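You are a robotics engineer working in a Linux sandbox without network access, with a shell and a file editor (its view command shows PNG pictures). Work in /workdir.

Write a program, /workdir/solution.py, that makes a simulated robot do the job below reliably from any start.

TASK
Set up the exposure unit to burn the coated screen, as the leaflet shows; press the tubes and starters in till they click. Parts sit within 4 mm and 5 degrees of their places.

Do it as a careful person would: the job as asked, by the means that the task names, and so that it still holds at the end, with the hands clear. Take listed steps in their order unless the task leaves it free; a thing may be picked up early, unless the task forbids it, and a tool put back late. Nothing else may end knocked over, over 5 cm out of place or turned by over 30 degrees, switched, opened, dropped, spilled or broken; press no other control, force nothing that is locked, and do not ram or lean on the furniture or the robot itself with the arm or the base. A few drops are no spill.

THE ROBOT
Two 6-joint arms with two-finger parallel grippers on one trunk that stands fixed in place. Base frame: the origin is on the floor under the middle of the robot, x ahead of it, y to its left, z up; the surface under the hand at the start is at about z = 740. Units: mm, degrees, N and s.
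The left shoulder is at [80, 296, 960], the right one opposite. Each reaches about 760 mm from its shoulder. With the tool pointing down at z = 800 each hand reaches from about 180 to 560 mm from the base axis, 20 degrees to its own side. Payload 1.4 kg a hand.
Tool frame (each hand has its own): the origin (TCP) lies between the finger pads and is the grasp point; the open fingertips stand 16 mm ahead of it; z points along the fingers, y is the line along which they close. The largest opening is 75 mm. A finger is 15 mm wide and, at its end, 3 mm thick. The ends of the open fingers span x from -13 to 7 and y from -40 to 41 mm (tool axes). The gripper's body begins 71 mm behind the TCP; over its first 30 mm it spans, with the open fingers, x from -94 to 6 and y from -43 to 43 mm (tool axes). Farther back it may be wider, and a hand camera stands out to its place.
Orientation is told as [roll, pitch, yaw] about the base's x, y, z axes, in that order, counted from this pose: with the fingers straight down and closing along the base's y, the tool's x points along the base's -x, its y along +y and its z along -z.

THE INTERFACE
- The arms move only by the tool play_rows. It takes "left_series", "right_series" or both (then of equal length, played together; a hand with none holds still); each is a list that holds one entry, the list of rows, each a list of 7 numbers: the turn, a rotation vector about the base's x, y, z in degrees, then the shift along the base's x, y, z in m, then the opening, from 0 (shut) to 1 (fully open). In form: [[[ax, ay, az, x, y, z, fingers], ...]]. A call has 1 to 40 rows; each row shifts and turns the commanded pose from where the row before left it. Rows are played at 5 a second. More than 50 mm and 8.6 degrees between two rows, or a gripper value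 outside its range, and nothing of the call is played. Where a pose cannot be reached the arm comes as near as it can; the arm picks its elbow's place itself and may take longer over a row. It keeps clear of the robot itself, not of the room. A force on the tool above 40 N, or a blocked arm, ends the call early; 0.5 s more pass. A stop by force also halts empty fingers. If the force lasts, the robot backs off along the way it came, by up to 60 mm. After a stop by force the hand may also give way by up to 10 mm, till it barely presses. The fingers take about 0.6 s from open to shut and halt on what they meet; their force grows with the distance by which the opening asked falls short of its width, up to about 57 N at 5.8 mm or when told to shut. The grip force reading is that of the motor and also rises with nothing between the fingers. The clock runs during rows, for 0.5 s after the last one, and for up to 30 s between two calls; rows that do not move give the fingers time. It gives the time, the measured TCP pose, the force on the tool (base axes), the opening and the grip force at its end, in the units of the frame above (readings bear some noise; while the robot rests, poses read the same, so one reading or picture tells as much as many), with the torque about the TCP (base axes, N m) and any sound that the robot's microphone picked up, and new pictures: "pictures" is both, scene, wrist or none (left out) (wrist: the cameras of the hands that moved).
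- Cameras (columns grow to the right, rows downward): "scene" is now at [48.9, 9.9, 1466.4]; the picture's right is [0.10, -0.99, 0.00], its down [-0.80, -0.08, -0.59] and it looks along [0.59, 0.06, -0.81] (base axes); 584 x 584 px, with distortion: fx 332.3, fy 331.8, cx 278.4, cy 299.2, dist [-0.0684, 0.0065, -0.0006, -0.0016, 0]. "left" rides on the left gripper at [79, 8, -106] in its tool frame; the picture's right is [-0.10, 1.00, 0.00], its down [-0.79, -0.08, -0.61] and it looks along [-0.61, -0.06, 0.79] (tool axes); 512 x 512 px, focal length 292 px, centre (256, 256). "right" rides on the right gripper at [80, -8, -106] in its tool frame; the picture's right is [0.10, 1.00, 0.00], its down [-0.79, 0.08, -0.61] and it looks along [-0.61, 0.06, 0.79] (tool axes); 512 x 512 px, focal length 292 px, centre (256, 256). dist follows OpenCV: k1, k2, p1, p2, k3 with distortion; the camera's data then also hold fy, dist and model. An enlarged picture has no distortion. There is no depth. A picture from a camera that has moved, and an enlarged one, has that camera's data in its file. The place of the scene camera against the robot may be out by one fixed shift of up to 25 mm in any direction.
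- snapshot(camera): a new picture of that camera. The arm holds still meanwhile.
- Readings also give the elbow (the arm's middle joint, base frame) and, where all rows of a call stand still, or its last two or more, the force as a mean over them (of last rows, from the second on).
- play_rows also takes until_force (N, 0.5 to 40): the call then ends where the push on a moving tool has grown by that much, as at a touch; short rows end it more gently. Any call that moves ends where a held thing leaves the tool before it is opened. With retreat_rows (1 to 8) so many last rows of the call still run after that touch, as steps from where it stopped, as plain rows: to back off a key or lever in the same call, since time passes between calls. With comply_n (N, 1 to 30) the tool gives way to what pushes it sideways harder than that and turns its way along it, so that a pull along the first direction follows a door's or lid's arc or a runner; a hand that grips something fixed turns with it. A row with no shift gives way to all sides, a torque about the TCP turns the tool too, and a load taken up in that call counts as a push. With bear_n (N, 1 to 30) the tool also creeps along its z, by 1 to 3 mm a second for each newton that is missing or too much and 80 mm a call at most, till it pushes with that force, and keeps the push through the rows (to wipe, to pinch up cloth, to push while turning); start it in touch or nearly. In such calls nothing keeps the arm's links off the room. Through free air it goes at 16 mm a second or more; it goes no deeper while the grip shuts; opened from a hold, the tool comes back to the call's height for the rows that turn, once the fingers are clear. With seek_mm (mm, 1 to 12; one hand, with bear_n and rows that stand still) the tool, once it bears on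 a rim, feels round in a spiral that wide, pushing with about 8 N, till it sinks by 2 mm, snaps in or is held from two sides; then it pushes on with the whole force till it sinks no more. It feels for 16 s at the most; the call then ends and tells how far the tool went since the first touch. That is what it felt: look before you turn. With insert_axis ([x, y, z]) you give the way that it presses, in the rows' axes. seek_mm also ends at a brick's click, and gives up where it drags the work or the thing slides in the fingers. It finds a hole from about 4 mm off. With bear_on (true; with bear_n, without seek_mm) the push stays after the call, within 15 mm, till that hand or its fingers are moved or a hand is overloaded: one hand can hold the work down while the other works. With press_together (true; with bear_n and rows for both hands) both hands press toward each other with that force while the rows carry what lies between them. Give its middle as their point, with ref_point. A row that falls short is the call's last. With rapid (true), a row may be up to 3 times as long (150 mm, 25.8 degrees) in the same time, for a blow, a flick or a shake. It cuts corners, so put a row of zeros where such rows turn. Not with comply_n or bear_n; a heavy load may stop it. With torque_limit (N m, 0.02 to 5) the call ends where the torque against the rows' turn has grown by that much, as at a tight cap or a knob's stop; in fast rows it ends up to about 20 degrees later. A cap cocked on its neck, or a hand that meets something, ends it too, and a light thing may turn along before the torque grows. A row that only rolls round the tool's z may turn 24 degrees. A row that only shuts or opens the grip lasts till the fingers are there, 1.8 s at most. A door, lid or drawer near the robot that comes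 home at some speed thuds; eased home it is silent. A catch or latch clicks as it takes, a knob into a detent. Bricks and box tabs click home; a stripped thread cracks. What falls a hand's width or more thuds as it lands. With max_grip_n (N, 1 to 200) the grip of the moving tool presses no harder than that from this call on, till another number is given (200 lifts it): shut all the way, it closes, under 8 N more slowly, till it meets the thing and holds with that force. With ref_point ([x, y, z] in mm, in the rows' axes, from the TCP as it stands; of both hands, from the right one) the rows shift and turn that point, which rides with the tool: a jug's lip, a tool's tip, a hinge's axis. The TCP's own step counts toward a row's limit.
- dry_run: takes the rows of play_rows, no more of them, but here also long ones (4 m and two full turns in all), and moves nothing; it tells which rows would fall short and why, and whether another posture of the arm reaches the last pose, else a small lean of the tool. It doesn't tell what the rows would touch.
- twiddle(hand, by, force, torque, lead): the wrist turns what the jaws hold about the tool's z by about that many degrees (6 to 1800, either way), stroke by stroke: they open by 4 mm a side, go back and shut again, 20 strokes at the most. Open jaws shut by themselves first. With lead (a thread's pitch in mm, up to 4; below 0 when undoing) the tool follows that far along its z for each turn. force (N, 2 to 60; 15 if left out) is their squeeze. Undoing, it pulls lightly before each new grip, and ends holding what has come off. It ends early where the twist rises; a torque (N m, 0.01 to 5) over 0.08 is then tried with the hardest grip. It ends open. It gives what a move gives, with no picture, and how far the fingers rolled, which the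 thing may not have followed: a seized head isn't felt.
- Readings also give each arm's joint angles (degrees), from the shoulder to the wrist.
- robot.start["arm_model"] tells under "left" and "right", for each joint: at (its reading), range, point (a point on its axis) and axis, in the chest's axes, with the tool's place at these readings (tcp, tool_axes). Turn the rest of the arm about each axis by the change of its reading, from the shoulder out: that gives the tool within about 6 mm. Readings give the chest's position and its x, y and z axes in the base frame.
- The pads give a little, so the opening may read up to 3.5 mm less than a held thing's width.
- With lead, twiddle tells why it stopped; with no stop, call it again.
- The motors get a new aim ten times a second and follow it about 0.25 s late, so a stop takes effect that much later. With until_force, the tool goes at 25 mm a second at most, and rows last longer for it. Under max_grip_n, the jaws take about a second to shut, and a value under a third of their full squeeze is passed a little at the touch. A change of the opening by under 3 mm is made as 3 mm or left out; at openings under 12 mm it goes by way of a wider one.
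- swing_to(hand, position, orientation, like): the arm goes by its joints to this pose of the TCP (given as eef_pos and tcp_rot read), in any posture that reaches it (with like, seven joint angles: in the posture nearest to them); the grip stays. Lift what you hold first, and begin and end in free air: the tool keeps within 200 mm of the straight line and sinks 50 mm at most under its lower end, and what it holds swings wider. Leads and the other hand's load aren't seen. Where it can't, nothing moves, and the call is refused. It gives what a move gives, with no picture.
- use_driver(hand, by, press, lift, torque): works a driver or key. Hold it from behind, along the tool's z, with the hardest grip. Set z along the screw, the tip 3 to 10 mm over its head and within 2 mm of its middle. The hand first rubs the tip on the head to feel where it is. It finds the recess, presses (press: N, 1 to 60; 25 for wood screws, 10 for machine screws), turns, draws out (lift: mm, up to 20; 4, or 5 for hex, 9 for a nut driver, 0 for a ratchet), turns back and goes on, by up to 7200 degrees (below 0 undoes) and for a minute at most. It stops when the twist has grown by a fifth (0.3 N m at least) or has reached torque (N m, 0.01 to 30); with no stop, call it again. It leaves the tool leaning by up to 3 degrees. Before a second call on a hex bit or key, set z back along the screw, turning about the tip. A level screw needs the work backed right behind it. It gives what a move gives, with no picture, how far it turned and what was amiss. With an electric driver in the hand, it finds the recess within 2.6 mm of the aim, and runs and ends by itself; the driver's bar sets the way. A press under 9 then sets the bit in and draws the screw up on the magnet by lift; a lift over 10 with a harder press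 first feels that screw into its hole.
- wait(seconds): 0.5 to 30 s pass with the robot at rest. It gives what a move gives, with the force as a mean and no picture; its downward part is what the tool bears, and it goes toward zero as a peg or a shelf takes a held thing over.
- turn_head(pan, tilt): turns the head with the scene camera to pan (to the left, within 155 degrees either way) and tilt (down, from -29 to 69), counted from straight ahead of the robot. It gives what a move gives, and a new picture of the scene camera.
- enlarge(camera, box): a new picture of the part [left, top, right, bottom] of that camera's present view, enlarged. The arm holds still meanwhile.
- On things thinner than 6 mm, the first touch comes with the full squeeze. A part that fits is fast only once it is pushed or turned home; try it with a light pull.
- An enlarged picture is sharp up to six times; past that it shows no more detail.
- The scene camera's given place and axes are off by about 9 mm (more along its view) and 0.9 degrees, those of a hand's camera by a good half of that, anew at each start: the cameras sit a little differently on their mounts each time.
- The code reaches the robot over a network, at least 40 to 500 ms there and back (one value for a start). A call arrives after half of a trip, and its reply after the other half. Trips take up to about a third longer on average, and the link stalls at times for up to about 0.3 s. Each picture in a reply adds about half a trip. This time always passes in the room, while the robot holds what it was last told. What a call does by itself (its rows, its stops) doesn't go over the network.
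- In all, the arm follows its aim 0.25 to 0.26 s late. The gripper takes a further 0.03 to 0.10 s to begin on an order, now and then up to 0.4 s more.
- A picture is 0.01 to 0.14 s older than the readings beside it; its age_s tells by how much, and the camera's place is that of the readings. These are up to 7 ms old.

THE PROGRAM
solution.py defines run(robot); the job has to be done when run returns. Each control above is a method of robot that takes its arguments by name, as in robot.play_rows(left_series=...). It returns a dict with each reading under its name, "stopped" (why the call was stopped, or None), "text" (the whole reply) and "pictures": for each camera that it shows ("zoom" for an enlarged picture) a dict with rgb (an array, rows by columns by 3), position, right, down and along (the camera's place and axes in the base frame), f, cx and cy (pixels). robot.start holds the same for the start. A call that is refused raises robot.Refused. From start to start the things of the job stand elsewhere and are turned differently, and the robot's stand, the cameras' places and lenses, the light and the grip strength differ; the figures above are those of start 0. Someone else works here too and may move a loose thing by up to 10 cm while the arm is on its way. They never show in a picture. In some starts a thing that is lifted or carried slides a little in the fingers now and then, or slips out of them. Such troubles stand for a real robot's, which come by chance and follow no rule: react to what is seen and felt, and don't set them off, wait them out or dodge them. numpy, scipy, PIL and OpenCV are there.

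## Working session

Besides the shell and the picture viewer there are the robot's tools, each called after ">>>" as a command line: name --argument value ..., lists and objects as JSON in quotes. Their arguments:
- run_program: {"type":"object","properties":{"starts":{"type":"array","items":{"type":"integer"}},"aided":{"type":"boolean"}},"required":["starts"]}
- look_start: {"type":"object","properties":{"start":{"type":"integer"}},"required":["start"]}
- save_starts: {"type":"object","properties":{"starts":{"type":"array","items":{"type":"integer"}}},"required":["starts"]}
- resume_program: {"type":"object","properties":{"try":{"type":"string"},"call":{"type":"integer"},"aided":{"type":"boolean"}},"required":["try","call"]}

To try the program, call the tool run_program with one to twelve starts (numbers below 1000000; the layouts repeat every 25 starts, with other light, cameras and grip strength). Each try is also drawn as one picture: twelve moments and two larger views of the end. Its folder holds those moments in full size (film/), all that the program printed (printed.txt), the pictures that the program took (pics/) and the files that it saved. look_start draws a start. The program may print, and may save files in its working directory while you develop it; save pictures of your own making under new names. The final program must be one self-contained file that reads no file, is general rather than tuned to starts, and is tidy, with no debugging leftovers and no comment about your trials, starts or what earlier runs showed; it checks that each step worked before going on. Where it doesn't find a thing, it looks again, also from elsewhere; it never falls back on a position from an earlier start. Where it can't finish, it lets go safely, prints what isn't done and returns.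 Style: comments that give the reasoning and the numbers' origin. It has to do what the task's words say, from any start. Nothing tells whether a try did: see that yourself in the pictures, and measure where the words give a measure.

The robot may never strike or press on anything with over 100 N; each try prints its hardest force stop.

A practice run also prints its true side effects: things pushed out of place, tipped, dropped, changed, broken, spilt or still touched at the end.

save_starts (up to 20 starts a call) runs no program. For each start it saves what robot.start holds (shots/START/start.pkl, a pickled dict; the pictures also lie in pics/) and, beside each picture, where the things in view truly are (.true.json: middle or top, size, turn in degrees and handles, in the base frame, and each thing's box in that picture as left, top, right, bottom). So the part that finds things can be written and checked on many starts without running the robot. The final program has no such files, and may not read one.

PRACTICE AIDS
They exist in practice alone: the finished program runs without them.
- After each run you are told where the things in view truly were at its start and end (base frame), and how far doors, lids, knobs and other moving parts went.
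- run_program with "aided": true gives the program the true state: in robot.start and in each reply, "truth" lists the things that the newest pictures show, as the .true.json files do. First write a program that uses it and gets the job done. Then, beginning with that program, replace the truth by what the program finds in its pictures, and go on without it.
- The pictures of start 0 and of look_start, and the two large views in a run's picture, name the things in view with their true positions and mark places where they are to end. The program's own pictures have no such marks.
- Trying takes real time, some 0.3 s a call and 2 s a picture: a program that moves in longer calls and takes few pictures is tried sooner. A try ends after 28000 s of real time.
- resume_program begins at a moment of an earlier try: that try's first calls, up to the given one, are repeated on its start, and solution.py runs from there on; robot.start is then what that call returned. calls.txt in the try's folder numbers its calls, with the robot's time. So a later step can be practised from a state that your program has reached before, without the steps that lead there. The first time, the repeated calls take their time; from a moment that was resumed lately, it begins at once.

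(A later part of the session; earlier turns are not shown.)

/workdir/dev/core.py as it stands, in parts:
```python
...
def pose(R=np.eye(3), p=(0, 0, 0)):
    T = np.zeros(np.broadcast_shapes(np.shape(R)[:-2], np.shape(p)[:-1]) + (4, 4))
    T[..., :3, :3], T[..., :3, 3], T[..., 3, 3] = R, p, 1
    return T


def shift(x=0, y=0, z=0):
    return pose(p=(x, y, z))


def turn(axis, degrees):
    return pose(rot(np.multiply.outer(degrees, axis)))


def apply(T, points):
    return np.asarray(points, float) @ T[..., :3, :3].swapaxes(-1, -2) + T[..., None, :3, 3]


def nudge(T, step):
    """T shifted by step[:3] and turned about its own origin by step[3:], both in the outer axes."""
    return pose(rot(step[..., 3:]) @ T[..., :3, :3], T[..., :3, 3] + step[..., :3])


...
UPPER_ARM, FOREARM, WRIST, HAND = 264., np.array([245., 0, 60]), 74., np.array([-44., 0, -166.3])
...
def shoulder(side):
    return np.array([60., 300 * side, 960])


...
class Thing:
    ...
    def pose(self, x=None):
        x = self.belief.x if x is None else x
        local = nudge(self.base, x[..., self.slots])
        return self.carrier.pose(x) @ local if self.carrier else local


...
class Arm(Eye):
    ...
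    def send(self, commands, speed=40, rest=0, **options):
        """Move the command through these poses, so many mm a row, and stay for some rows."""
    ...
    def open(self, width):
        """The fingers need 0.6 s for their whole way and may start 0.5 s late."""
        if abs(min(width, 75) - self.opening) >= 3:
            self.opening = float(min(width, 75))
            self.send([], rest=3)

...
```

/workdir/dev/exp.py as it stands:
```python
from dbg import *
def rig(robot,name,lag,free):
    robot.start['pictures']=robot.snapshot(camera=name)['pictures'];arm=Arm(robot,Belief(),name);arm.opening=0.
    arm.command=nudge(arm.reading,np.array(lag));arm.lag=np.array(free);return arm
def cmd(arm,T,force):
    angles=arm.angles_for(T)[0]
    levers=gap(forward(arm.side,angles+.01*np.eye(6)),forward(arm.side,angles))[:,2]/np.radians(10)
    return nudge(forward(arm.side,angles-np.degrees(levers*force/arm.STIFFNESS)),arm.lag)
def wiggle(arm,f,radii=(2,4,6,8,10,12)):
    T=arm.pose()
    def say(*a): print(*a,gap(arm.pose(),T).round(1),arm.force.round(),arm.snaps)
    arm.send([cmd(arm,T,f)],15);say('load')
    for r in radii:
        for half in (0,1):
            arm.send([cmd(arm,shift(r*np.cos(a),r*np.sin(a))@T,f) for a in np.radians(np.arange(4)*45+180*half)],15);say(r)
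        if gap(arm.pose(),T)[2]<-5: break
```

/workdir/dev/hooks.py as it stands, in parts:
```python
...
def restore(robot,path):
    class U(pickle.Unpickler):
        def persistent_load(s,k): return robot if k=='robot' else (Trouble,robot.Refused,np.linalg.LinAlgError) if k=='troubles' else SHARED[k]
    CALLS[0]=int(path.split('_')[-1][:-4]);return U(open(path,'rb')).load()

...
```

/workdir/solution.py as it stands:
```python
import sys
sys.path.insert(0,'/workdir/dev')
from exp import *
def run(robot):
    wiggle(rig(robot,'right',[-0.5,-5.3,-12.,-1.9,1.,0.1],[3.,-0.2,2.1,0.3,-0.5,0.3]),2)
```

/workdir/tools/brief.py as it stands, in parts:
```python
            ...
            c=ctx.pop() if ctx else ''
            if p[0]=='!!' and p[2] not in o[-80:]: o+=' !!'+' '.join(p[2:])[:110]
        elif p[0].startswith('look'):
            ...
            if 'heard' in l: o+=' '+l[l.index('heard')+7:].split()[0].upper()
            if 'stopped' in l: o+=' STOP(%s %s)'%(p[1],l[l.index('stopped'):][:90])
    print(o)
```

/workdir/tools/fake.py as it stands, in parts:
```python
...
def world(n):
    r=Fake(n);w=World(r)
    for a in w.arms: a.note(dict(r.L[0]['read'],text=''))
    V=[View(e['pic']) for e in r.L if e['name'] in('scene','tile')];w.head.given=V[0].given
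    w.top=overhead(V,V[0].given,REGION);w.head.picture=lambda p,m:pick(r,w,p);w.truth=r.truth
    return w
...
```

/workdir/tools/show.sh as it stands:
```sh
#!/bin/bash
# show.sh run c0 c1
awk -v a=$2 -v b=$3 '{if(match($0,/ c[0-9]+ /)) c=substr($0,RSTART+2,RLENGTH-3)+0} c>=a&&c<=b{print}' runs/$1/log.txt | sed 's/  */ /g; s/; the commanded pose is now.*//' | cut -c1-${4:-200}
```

>>> resume_program --try "017_start2" --call 510

```text
start 2: the program ran to its end; ended at 788 s after 14 calls; force stops 0; side effects: uv pad is still touched; picture: runs/023_start2/film.png
truly, at the start (base frame, mm): exposure case middle [492.0, 116.0, 772.0], turned 150.0 degrees; glass plate middle [621.0, 473.0, 764.0], turned 155.0 degrees; film positive middle [563.0, -170.0, 755.0], turned -90.0 degrees; coated screen middle [347.0, 504.0, 759.0], turned 102.0 degrees; pressure pad middle [682.0, -324.0, 770.0], turned 141.0 degrees; steel weight middle [419.0, 307.0, 767.0], turned -83.0 degrees; steel weight middle [295.0, 316.0, 767.0], turned -62.0 degrees; lamp tube middle [344.0, -178.0, 761.0], turned -90.0 degrees; lamp starter middle [465.0, -217.0, 759.0], turned 62.0 degrees; lamp tube middle [392.0, -179.0, 761.0], turned -90.0 degrees; lamp starter middle [403.0, -380.0, 759.0], turned 171.0 degrees; lamp tube middle [508.0, -315.0, 757.0], turned -118.0 degrees; lamp starter middle [423.0, -319.0, 759.0], turned -9.0 degrees; lamp board middle [484.0, -244.0, 750.0], turned -90.0 degrees; glass board middle [454.0, 438.0, 744.0], turned -89.0 degrees; folded teal t-shirt middle [505.0, -629.0, 792.0], turned -90.0 degrees
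truly, at the end (base frame, mm): exposure case middle [406.0, 94.0, 772.0], turned 149.0 degrees; glass plate middle [406.0, 94.0, 811.0], turned 149.0 degrees; film positive middle [401.0, 84.0, 806.0], turned 149.0 degrees; coated screen middle [408.0, 96.0, 811.0], turned -30.0 degrees; pressure pad middle [408.0, 97.0, 843.0], turned 153.0 degrees; steel weight middle [419.0, 307.0, 767.0], turned -83.0 degrees; steel weight middle [295.0, 316.0, 767.0], turned -62.0 degrees; lamp tube middle [426.0, 81.0, 768.0], turned 149.0 degrees; lamp starter middle [315.0, 95.0, 770.0], turned 141.0 degrees; lamp tube middle [449.0, 120.0, 768.0], turned -31.0 degrees; lamp starter middle [338.0, 134.0, 770.0], turned -98.0 degrees; lamp starter middle [362.0, 172.0, 770.0], turned -43.0 degrees; lamp board middle [484.0, -244.0, 750.0], turned -90.0 degrees; glass board middle [454.0, 438.0, 744.0], turned -89.0 degrees; exposure leaflet middle [820.0, 117.0, 873.0], turned -95.0 degrees
load [ 0.   0.3 -0.6  0.2  0.3  0. ] [1. 2. 3.] 0
2 [-0.7  1.  -0.2  0.2  0.3  0.1] [1. 0. 3.] 0
2 [ 0.5 -0.8 -0.6  0.3  0.2  0.1] [-2. -2.  3.] 0
4 [-1.1  2.2 -0.2  0.4  0.2  0.2] [2. 1. 2.] 0
4 [-0.1 -1.8 -0.9  0.5  0.   0.4] [-1. -0.  1.] 0
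6 [-1.3  3.9  0.   0.8  0.  -0.1] [2. 3. 0.] 0
6 [-0.7 -3.  -1.1  0.4  0.2  0.7] [-2. -1.  2.] 0
8 [-1.2  5.7  0.2  1.  -0.1 -0. ] [2. 3. 1.] 0
8 [-0.8 -3.8 -1.1  0.3  0.3  1. ] [-5. -3.  3.] 0
10 [-3.3  6.4  0.5  0.8 -0.  -0.2] [3. 2. 1.] 0
10 [-0.6 -4.  -0.7  0.2  0.6  1.2] [-5. -3.  2.] 0
12 [-3.5  8.5  1.3  1.  -0.2 -0.5] [ 6.  4. -2.] 0
12 [-1.4 -5.7 -1.   0.4  0.7  1.5] [-6. -2.  3.] 0
```

```bash
cd /workdir && cat >> dev/exp.py <<'E'
def wiggle2(arm,f,radii=(2,4,6,8)):
    T=arm.pose()
    def say(*a): print(*a,gap(arm.pose(),T).round(1),arm.force.round(),arm.snaps)
    for r in radii:
        for yaw in (1,-1):
            arm.send([cmd(arm,nudge(T,r*np.array([np.cos(a),np.sin(a),0,0,0,yaw*.5])),f) for a in np.radians(np.arange(8)*45)],15);say(r,yaw)
            if gap(arm.pose(),T)[2]<-5: return
E
sed -i 's/wiggle(/wiggle2(/' solution.py
```

```text
(no output)
```

>>> resume_program --try "017_start2" --call 510

```text
start 2: the program ran to its end; ended at 789 s after 9 calls; force stops 0; side effects: uv pad is still touched; picture: runs/024_start2/film.png
truly, at the start (base frame, mm): exposure case middle [492.0, 116.0, 772.0], turned 150.0 degrees; glass plate middle [621.0, 473.0, 764.0], turned 155.0 degrees; film positive middle [563.0, -170.0, 755.0], turned -90.0 degrees; coated screen middle [347.0, 504.0, 759.0], turned 102.0 degrees; pressure pad middle [682.0, -324.0, 770.0], turned 141.0 degrees; steel weight middle [419.0, 307.0, 767.0], turned -83.0 degrees; steel weight middle [295.0, 316.0, 767.0], turned -62.0 degrees; lamp tube middle [344.0, -178.0, 761.0], turned -90.0 degrees; lamp starter middle [465.0, -217.0, 759.0], turned 62.0 degrees; lamp tube middle [392.0, -179.0, 761.0], turned -90.0 degrees; lamp starter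 middle [403.0, -380.0, 759.0], turned 171.0 degrees; lamp tube middle [508.0, -315.0, 757.0], turned -118.0 degrees; lamp starter middle [423.0, -319.0, 759.0], turned -9.0 degrees; lamp board middle [484.0, -244.0, 750.0], turned -90.0 degrees; glass board middle [454.0, 438.0, 744.0], turned -89.0 degrees; folded teal t-shirt middle [505.0, -629.0, 792.0], turned -90.0 degrees
truly, at the end (base frame, mm): exposure case middle [406.0, 94.0, 772.0], turned 149.0 degrees; glass plate middle [406.0, 94.0, 811.0], turned 149.0 degrees; film positive middle [401.0, 84.0, 806.0], turned 149.0 degrees; coated screen middle [407.0, 94.0, 811.0], turned -31.0 degrees; pressure pad middle [408.0, 93.0, 829.0], turned 148.0 degrees; steel weight middle [419.0, 307.0, 767.0], turned -83.0 degrees; steel weight middle [295.0, 316.0, 767.0], turned -62.0 degrees; lamp tube middle [426.0, 81.0, 768.0], turned 149.0 degrees; lamp starter middle [315.0, 95.0, 770.0], turned 141.0 degrees; lamp tube middle [449.0, 120.0, 768.0], turned -31.0 degrees; lamp starter middle [338.0, 134.0, 770.0], turned -98.0 degrees; lamp starter middle [362.0, 172.0, 770.0], turned -43.0 degrees; lamp board middle [484.0, -244.0, 750.0], turned -90.0 degrees; glass board middle [454.0, 438.0, 744.0], turned -89.0 degrees; exposure leaflet middle [820.0, 117.0, 873.0], turned -95.0 degrees
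2 1 [-0.  -0.8 -0.9  0.4  0.1  1.2] [-3. -1.  2.] 0
2 -1 [ 0.3 -0.1 -0.4  0.5  0.1 -0.3] [-0.  0.  1.] 0
4 1 [-0.6 -2.3 -0.6  0.5  0.2  2.2] [-5. -2.  2.] 0
4 -1 [ 0.1 -1.2 -0.9  0.7  0.3 -1.5] [-2. -2.  1.] 0
6 1 [-1.1 -3.6 -0.7  0.2  0.6  3.5] [-8. -4.  5.] 0
6 -1 [-0.5 -3.1 -1.1  0.3  0.5 -2.3] [-4. -2.  3.] 0
8 1 [-1.1 -3.6 -0.3  0.5  0.7  4.9] [-4. -2.  2.] 0
8 -1 [ -2.8  -7.6 -14.1  -1.    1.7  -3.5] [-3. -2.  1.] 0
```

```bash
cd /workdir && sed -i "s/if p\[0\]=='!!' and p\[2\] not in o\[-80:\]: o+=' !!'+' '.join(p\[2:\])\[:110\]/if p[0]=='!!' and (not ctx or ctx[-1] not in 'lower carry advance press'.split() or 0) : o+=' !!'+' '.join(p[2:])[9:60]/; s/o+=' STOP(%s %s)'%(p\[1\],l\[l.index('stopped'):\]\[:90\])/o+=' STOP(%s %s)'%(p[1],l[l.index('stopped'):].partition('): ')[2][:30])/" tools/brief.py && python tools/brief.py runs/017_start4 runs/017_start8 | cut -c1-300; python - <<'E'
import re,glob,numpy as np
R=[]
for f in sorted(glob.glob('/workdir/runs/01[67]*/log.txt')):
    ctx=[]
    for l in open(f):
        p=l.split()
        if not p: continue
        if p[0]=='>>': ctx.append(p[1])
        elif p[0] in('<<','!!'): ctx and ctx.pop()
        elif ' lag ' in l and not {'press','drag'}&set(ctx) and 'start7' not in f:
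            lag=np.array(re.findall(r'-?\d+\.\d*',l[l.index('lag'):l.index(' F ')]),float)
            R.append((np.linalg.norm(lag[:3]),ctx[-1] if ctx else '',f[-18:-8],p[1],lag))
for c in set(r[1] for r in R):
    S=sorted((r for r in R if r[1]==c),key=lambda r:-r[0]);print(c,len(S),np.percentile([r[0] for r in S],[50,90,99]).round(),[(round(r[0]),r[2],r[3]) for r in S[:3]])
E
```

```text
===== runs/017_start4
 [case] [leaf] [glas] [film] [scre] [pad] [tube] [star] [weig] S1 i i i i i i i i i i i i
c61 c (right 1.2 T 0) tube L18 a1.4 a1.0 p6(1.8) p9(2.8) p12(3.3) p16(4.4) SNAP p20(4.8) |
c93 c (right 1.6 T 10) tube L23 a1.7 a0.5 p6(0.5) p9(1.3) p12(2.3) p16(2.9) SNAP p20(4.1) |
c124 c (right 1.9 T 15) tube L28 a1.8 a1.1 p6(3.5) p9(4.7) p12(5.4) p16(6.8) p20(8.3) SNAP p25(11.) |
c156 c (right 10.0 F 45) starter L33 ?sta35 a1.1 |
c180 c (right 0.9 T 0) starter L38 a0.7 SNAP p4(1.4) |
c204 c (right 11.6 F 0) starter L43 a0.9 |
c226 c (right 5.9 T 55) starter L48 a1.2 p4(-6.7) a0.8 p6(1.2) p9(2.4) p12(4.) p16(5.6) p20(8.5) SNAP p25(11.1) |
c266 c (right 15.3 F 0)  !!the right arm fell short') EMPTY | !!the right arm fell short') !!the right arm fell short') i i
c278 c (right 16.2 F 5) starter L57 a0.5 |
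c301 c (right 10.9 F 55) starter L62 a1.0 |
c323 c (right 1.1 T 0) starter L67 a0.9 p6(1.9) p9(2.9) p12(3.7) SNAP p16(5.9) |
c351 c (left 3.2 T 10) glass L72 a1.4 a0.7 | D2.0
c378 c (right 2.5 T 10) film L78 a0.4 | D0.6
c407 c (left 1.4 T 0) screen L84 a1.7 a0.9 p4(-3.3) | D9.7 D9.7 D9.8 !!the screen does not lie in its place')
c441 c (left 2.1 T 0) screen L92 a1.2 | D1.1
c467 c (right 1.8 T 10) pad L98 a0.6 | D1.9
c494 c (left 1.0 T 0) weight L104 a2.9 a1.2 | D0.9
c524 c (left 0.9 T 5) weight L110 a1.4 a1.3 a0.9 | D0.5
===== runs/017_start8
 [case] [leaf] [glas] [film] [scre] [pad] [tube] [star] [weig] S1 i i i i i i i i i i i i
c61 c (right 2.3 T 20) tube L18 a4.3 a4.9 a2.0 p6(2.5) p9(3.7) SNAP p12(4.2) |
c92 c (right 2.7 T 20) tube L23 a1.5 a2.0 a1.1 p6(2.7) p9(3.4) SNAP p12(4.2) |
c122 c (right 4.2 T 20) tube L28 a0.5 p6(2.6) SNAP p9(3.2) |
c149 c (right 15.4 F 0) starter L33 a1.4 a1.4 a0.6 |
c174 c (right 15.4 F 5) starter L38 a1.4 a0.4 |
c197 c (right 9.9 F 45) starter L43 ?sta46 !!the starter has slid too far in the fingers') EMPTY | i i
c227 c (right 10.2 F 45) starter L49 ?sta51 a0.5 |
c250 c (right 1.4 T 10) starter L54 a0.9 p6(0.8) p9(1.3) p12(1.8) p16(2.4) SNAP p20(4.3) |
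c278 c (right 15.2 F 0) starter L59 a1.0 |
c300 c (right 9.7 F 45) starter L64 ?sta66 a0.7 |
c323 c (right 0.9 T 5) starter L69 a1.7 a1.5 a1.3 SNAP p4(1.2) |
c350 c (right 15.4 F 0) starter L74 a0.7 |
c372 c (right 10.0 F 55) starter L79 a1.5 a1.7 a1.7 |
c397 c (right 1.0 T 5) starter L84 a1.0 SNAP p4(2.) |
c422 c (left 2.4 T 0) glass L89 a2.6 a1.1 | D1.7
c449 c (right 3.1 T 20) film L95 a1.4 a0.6 | D1.0
c479 c (left 1.4 T 0) screen L101 a0.8 | D0.8
c506 c (right 2.7 T 20) pad L107 a3.6 a1.4 a0.9 | D2.3
c536 c (left 1.0 T 5) weight L113 a1.5 a1.1 | D0.9
c565 c (left 1.0 T 5) weight L119 a0.5 | D1.1
rest 7 [2. 6. 6.] [(6, '017_start3', 'c863'), (5, '017_start1', 'c669'), (3, '017_start2', 'c717')]
advance 8 [2. 3. 4.] [(4, '017_start2', 'c107'), (3, '016_start0', 'c326'), (3, '017_start2', 'c112')]
let_go 403 [ 4. 10. 17.] [(22, '017_start4', 'c270'), (22, '017_start4', 'c271'), (17, '017_start3', 'c358')]
empty_hand 142 [ 5. 11. 25.] [(96, '016_start5', 'c245'), (30, '016_start5', 'c550'), (19, '016_start5', 'c549')]
inspect 218 [ 3. 10. 13.] [(27, '016_start0', 'c321'), (16, '017_start3', 'c360'), (14, '017_start3', 'c274')]
lift 266 [ 5. 14. 23.] [(31, '017_start2', 'c401'), (31, '017_start1', 'c591'), (24, '017_start4', 'c363')]
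carry 3 [3. 3. 4.] [(4, '017_start4', 'c438'), (3, '017_start4', 'c437'), (1, '017_start4', 'c440')]
prepare 51 [2. 4. 5.] [(6, '017_start3', 'c32'), (4, '016_start5', 'c31'), (4, '017_start3', 'c27')]
lower 1255 [ 4. 14. 57.] [(302, '017_start1', 'c507'), (240, '016_start0', 'c258'), (213, '017_start8', 'c335')]
grip 926 [ 3.  7. 14.] [(340, '017_start4', 'c267'), (340, '017_start4', 'c268'), (97, '017_start2', 'c204')]
```

```bash
cd /workdir && tools/show.sh 017_start4 266 277 260 | grep -v '^ miss' | head -30; echo; tools/show.sh 017_start1 505 508 200| grep -v '^ miss'; echo; tools/show.sh 017_start4 420 434 170 | grep -v '^ [lr] c'; grep -B1 -A1 ' c258 ' runs/016_start0/log.txt | sed 's/  */ /g' | cut -c1-200
```

```text
 r c266 t420 at [327.1 -4.9 840.7] lag [-2. 0.5 1. 0. -0. -0.2] F [ 1. 2. -2.] w 30.7
<< let_go None
<< lower None
<< carry True
<< advance True
CHECKPOINT 266
>> advance 0 c266 01:11:59
>> carry Leg(right 15.3 last=False lean 0) case c266 01:12:01
>> grip Leg(right 15.3 last=False lean 0) c266 01:12:01
 r c267 t423 at [325.1 -6.5 850.8] lag [ 119.3 -316.8 -26.6 26.5 49.4 -43. ] F [ 1. 1. -1.] w 30.7 right hand out of reach, approached as far as the arm can: row 2 (row 2: the arm would meet the robot's body; short by 8.0 mm and 0.0 degrees)
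 r c268 t424 at [325.1 -6.5 850.8] lag [ 119.3 -316.8 -26.6 26.5 49.4 -43. ] F [-0. 1. -0.] w 30.7
!! grip Trouble('the right arm fell short') 
!! carry Trouble('the right arm fell short') 
!! advance Trouble('the right arm fell short') 
>> empty_hand c268 01:12:04
 r c269 t425 at [325. -6.5 850.8] lag [-1.9 0.5 1. 0. -0. -0.2] F [ 0. 2. -1.] w 30.7
>> let_go c269 01:12:05
 r c270 t426 at [325. -6.5 850.8] lag [-11.9 1.2 18.3 0.1 0.2 -0.2] F [ 1. 1. -1.] w 30.7 right hand out of reach, approached as far as the arm can: row 1 (row 1: the arm would meet the robot's body; short by 20.0 mm and 0.0 degrees)
 r c271 t427 at [325. -6.5 850.8] lag [-11.9 1.2 18.3 0.1 0.2 -0.2] F [ 1. 1. -1.] w 30.7
!! let_go Trouble('the right arm fell short') 
!! empty_hand Trouble('the right arm fell short') 
>> inspect case c271 01:12:06
 r c272 t434 at [ 301.8 -389.2 1202.7] lag [-2.6 1.9 1.9 0.1 0.2 -0.1] F [-0. -0. -3.] w 30.7
 l c273 t438 at [358.7 45. 906.8] lag [-1.4 -0.7 -2.3 0.1 0.5 0.2] F [1. 0. 1.] w 75.0
 look55 left case True sc [0.81] n 1317 innov [-0.3 -2.1 0.3 0. -0. 0. ] moved [-0. -0.1 0. 0. 0. -0. ]
<< inspect None
>> inspect starter c274 01:12:13
 r c275 t440 at [ 301.3 -389. 1202.9] lag [-2.1 1.7 1.7 0.1 0.1 0. ] F [-1. 1. -2.] w 75.0
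 l c276 t445 at [ 301.2 386.6 1199.9] lag [-1.3 0.5 1.5 0. -0.2 0.1] F [-0. 0. -2.] w 75.0
 r c277 t449 at [ 444.4 -321.2 839.6] lag [-2.9 2.4 -1.5 0.4 0.7 -0. ] F [-0. -0. 0.] w 75.0

 r c505 t758 at [ 365.1 -460.9 805.4] lag [ 5.2 0.4 13.4 -1.6 -0.4 -0.4] F [ 4. -4. -3.] w 13.4
 look103 right film True sc [0.88] n 528 innov [-0.3 -0.6 0.4 0. -0. -0.2] moved [-0.2 -0.6 0.4 0. -0. -0.2]
<< lift None
>> lower glass c506 01:17:35
 r c507 t767 at [ 472.3 -236.5 852.9] lag [-21.5 299.9 29.3 -18.2 -2.4 100.7] F [ 2. 0. -2.] w 13.4
 r c508 t771 at [445.7 64. 874.6] lag [ 5.1 -0.6 7.6 0.1 1. -0.1] F [ 2. 1. -1.] w 13.4
 look104 right case True sc [0.68, 0.68] n 430 innov [ 0.3 -0.2 2.2 -0.2 0.5 0.1] moved [-0. 0.1 0. 0. 0. -0. ]
 look104 right glass True sc [0.7, 0.7] n 388 innov [-0.5 0.4 0.7 0.1 0.4 0.1] moved [-0.4 0.2 0. 0. 0.1 0.1]
 look104 right film True sc [0.89] n 464 innov [ 0.2 -1.1 -2.8 1.1 2.5 -0.1] moved [ 0.2 -1.1 -2.8 1.1 2.5 -0.1]

>> lower glass c420 01:15:36
 look87 left case True sc [0.54, 0.55] n 464 innov [-0.6 0.8 0.7 -0. 0. -0.2] moved [-0. 0. 0. -0. 0. -0.]
 look87 left glass True sc [0.79, 0.79] n 339 innov [-0.7 0.8 0.6 -0.1 -0.1 -0.1] moved [-0.1 0.1 -0. -0. -0. -0. ]
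 look87 left screen True sc [0.81] n 542 innov [ 2.8 1.4 0.4 0.3 -0.5 0. ] moved [ 2.8 1.4 0.3 0.3 -0.6 0. ]
 miss [-1.1 1.7 -1.8 0.1 0.6 0.2]
 look88 left case True sc [0.58, 0.58] n 391 innov [-0.3 -0.5 -0.3 -0. 0.3 -0.1] moved [ 0. -0. -0. -0. 0. -0.]
 look88 left glass True sc [0.77, 0.77] n 338 innov [-0.5 0.3 0.3 -0.1 -0. -0. ] moved [-0.1 0. -0. -0. 0. -0. ]
 look88 left screen True sc [0.86] n 517 innov [ 0.2 -0.1 0.1 0. 0. 0.1] moved [ 0.1 -0. 0. 0. 0. 0. ]
 miss [ 1. 0.3 1.1 -0. 0. 0.3]
 displacement 1.7 (1, 1, 0)
 miss [ 0.4 -0.5 0.5 -0.1 -0.3 0.2]
 displacement 0.9 (1, 1, 0)
 miss [-1.1 0.8 -1.1 0.1 -0.1 0.1]
 miss [-1.3 1.9 -3.1 0.2 -0. -0. ]
 miss [-2. 1.9 -6.5 0.4 0.2 -0.1]
 miss [-1.7 1.7 -8.7 0.4 0.2 -0.1]
 push 4 miss [-1.2 1.7 -3.3 0.5 0.1 -0. ]
 miss [-0.2 -0.3 -1.7 -0.2 0.1 0. ]
>> let_go . c432 01:15:57
 miss [ 0. -1. 3.7 -0.3 -0.4 -0.1]
>> lower case c257 00:12:12
 r c258 t410 at [ 359.7 22.6 1057.8] lag [ 50.5 33.4 -232. -6.3 9.9 -0.1] F [-6. -1. -3.] w 19.8
 r c259 t414 at [408.9 55. 827.7] lag [ 1.3 1. -1.9 0.1 0.1 -0.2] F [-2. -2. -0.] w 19.8
```

```bash
cd /workdir && cat tools/plan1.py | head -50; cat tools/ed.py; mkdir -p /tmp/w && cd /tmp/w && python - <<'E'
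import sys;sys.path.insert(0,'/workdir/dev')
from hooks import *
class R: Refused=KeyError
job=restore(R,'/workdir/runs/017_start4/ck_266.pkl');a=job.world.arms[1]
print(a.angles,a.reading.round(2));print(apply(a.reading,[(-44,0,-166),(79,0,-106),(-94,0,-71)]))
q=a.angles;T=shift(*shoulder(-1))@turn(Z,q[0])@shift(x=20)@turn(Y,q[1])@shift(z=UPPER_ARM);print('elbow',T[:3,3]);T=T@turn(Y,q[2])@shift(*FOREARM);print('wrist',T[:3,3])
E
cat /workdir/tools/body.py | head -40
```

```text
from fake import *
def load(n,rng=None):
    r=Fake(n);w=World(r);x,P,bases,_=pickle.load(open(f'/workdir/dev/w{n}.pkl','rb'));w.belief.x,w.belief.P=x,P
    for t,b in zip((w.case,w.leaflet,*w.boards,*w.parts),bases): t.base=b;t.lost=b is None
    w.edge=np.mean([b.pose()[0,3] for b in w.boards])-215
    for t in w.parts:   # true centres
        T=t.pose();c=apply(T,[(t.model.corners.min(0)+t.model.corners.max(0))/2])[0]
        C=[u for u in r.truth if u['name'].endswith(NAMES.get(t.kind.name,t.kind.name))];u=min(C,key=lambda u:norm(u['centre']-c))
        if norm(u['centre']-c)<45: t.put(shift(*(np.array(u['centre'])-c))@T,spread([1]*6))
    u=[u for u in r.truth if u['name'].endswith('case')][0];d=np.array(u['centre'])[:2]-w.case.pose()[:2,3]
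    for t in (w.case,w.leaflet,*w.boards): t.put(shift(*d)@t.pose(),spread([1]*6))
    if rng is not None: w.case.put(w.case.pose()@turn(Z,rng.uniform(0,360)),spread([1]*6))
    return w
def sim(w):
    o=[];t0=time.time();done=[];h=rehearse(w,w.case.pose(),np.inf);leg=plan_drag(w);o.append('case(%.0f,%.0f,%.0f) %.1f'%(*w.case.pose()[:2,3],heading(w.case.pose()[:3,0]),h))
    if leg: o.append('DRAG%s %.1f'%(gap(leg.target,w.case.pose()).round()[[0,1,5]],leg.cost));w.case.put(leg.target,spread([1]*6))
    for kind,below,local in STEPS:
        sup=next(t for t in w.things() if t.kind is below);s=kind.name[:3]
        for k in range(5):
            legs=[plan(w,t,sup.pose()@local) for t in w.things(*done) if t.kind is kind and (k==0 or t is leg.thing)]
            leg=min((l for l in legs if l),key=lambda l:l.cost,default=None)
            if leg is None:
                t=[t for t in w.things(*done) if t.kind is kind][0];s+=' NONE(%s)'%''.join('ps'[i] for i,P in enumerate((t.pose(),sup.pose()@local)) if not np.isfinite(grip_costs(w.arms,t.kind,P,w.bodies(t))[0]).any());break
            t=leg.thing;s+=' %s%.0f[%.0f,%.0f]%s'%(leg.arm.name[0],leg.cost,angle_between((t.pose()@leg.hold)[:3,2],-Z),angle_between((leg.target@leg.hold)[:3,2],-Z),'c%.0f'%gap(leg.approach,leg.hold)[5] if leg.opening>leg.width+20 else '')
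            t.put(leg.target,spread([1]*6))
            if leg.last: break
        t.put(sup.pose()@local,spread([1]*6));o.append(s);done.append(t)
    return '%.0fs '%(time.time()-t0)+'|'.join(o)
if __name__=='__main__':
  for n in map(int,sys.argv[1:]): print(n,sim(load(n%100,np.random.default_rng(n) if n>=100 else None)),flush=True)
def sub(f,a,b):
    f='/workdir/'+f;s=open(f).read();assert s.count(a)==1,(f,s.count(a),a);open(f,'w').write(s.replace(a,b))
def between(f,a,z,b):
    f='/workdir/'+f;s=open(f).read();assert s.count(a)==1,(f,s.count(a),a);i=s.index(a);j=s.index(z,i) if z else len(s);open(f,'w').write(s[:i]+b+s[j:])
[ 62.29  19.28  40.6  -96.66 -47.09 -48.78] [[ -0.55   0.02   0.84 327.1 ]
 [  0.06   1.     0.02  -4.9 ]
 [ -0.84   0.06  -0.55 840.7 ]
 [  0.     0.     0.     1.  ]]
[[211.99 -11.08 967.99]
 [195.19  -2.09 832.47]
 [318.87 -12.29 957.98]]
elbow [ 109.82 -205.14 1209.2 ]
wrist [ 191.13  -50.32 1027.42]
from fake import *
D=pickle.load(open('/workdir/runs/012_start0/dry.pkl','rb'))
D=[d for d in D if ('row 3' in d[3] and 'body' in d[3] or 'every' in d[3]) and d[2][2]<72]
bad=np.array(['body' in d[3] for d in D]);T=np.array([d[1] for d in D])
pts,room=hand_points(30);core.TABLE=0
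for x,z,r in ((160,880,70),(165,900,70),(170,900,80),(175,910,90),(180,920,90),(185,920,100)):
    B=Model([(block(-200,x,-470,470,600,z),'clear')]+mirrored([(lathe([(r,z),(r,1100)],60,300),'clear')],Y))
    c=clearance(apply(T,pts),room,[(B,np.eye(4))],50);print(x,z,r,np.sort(c[bad])[-6:],(c[~bad]<1).sum(),bad.sum())
```

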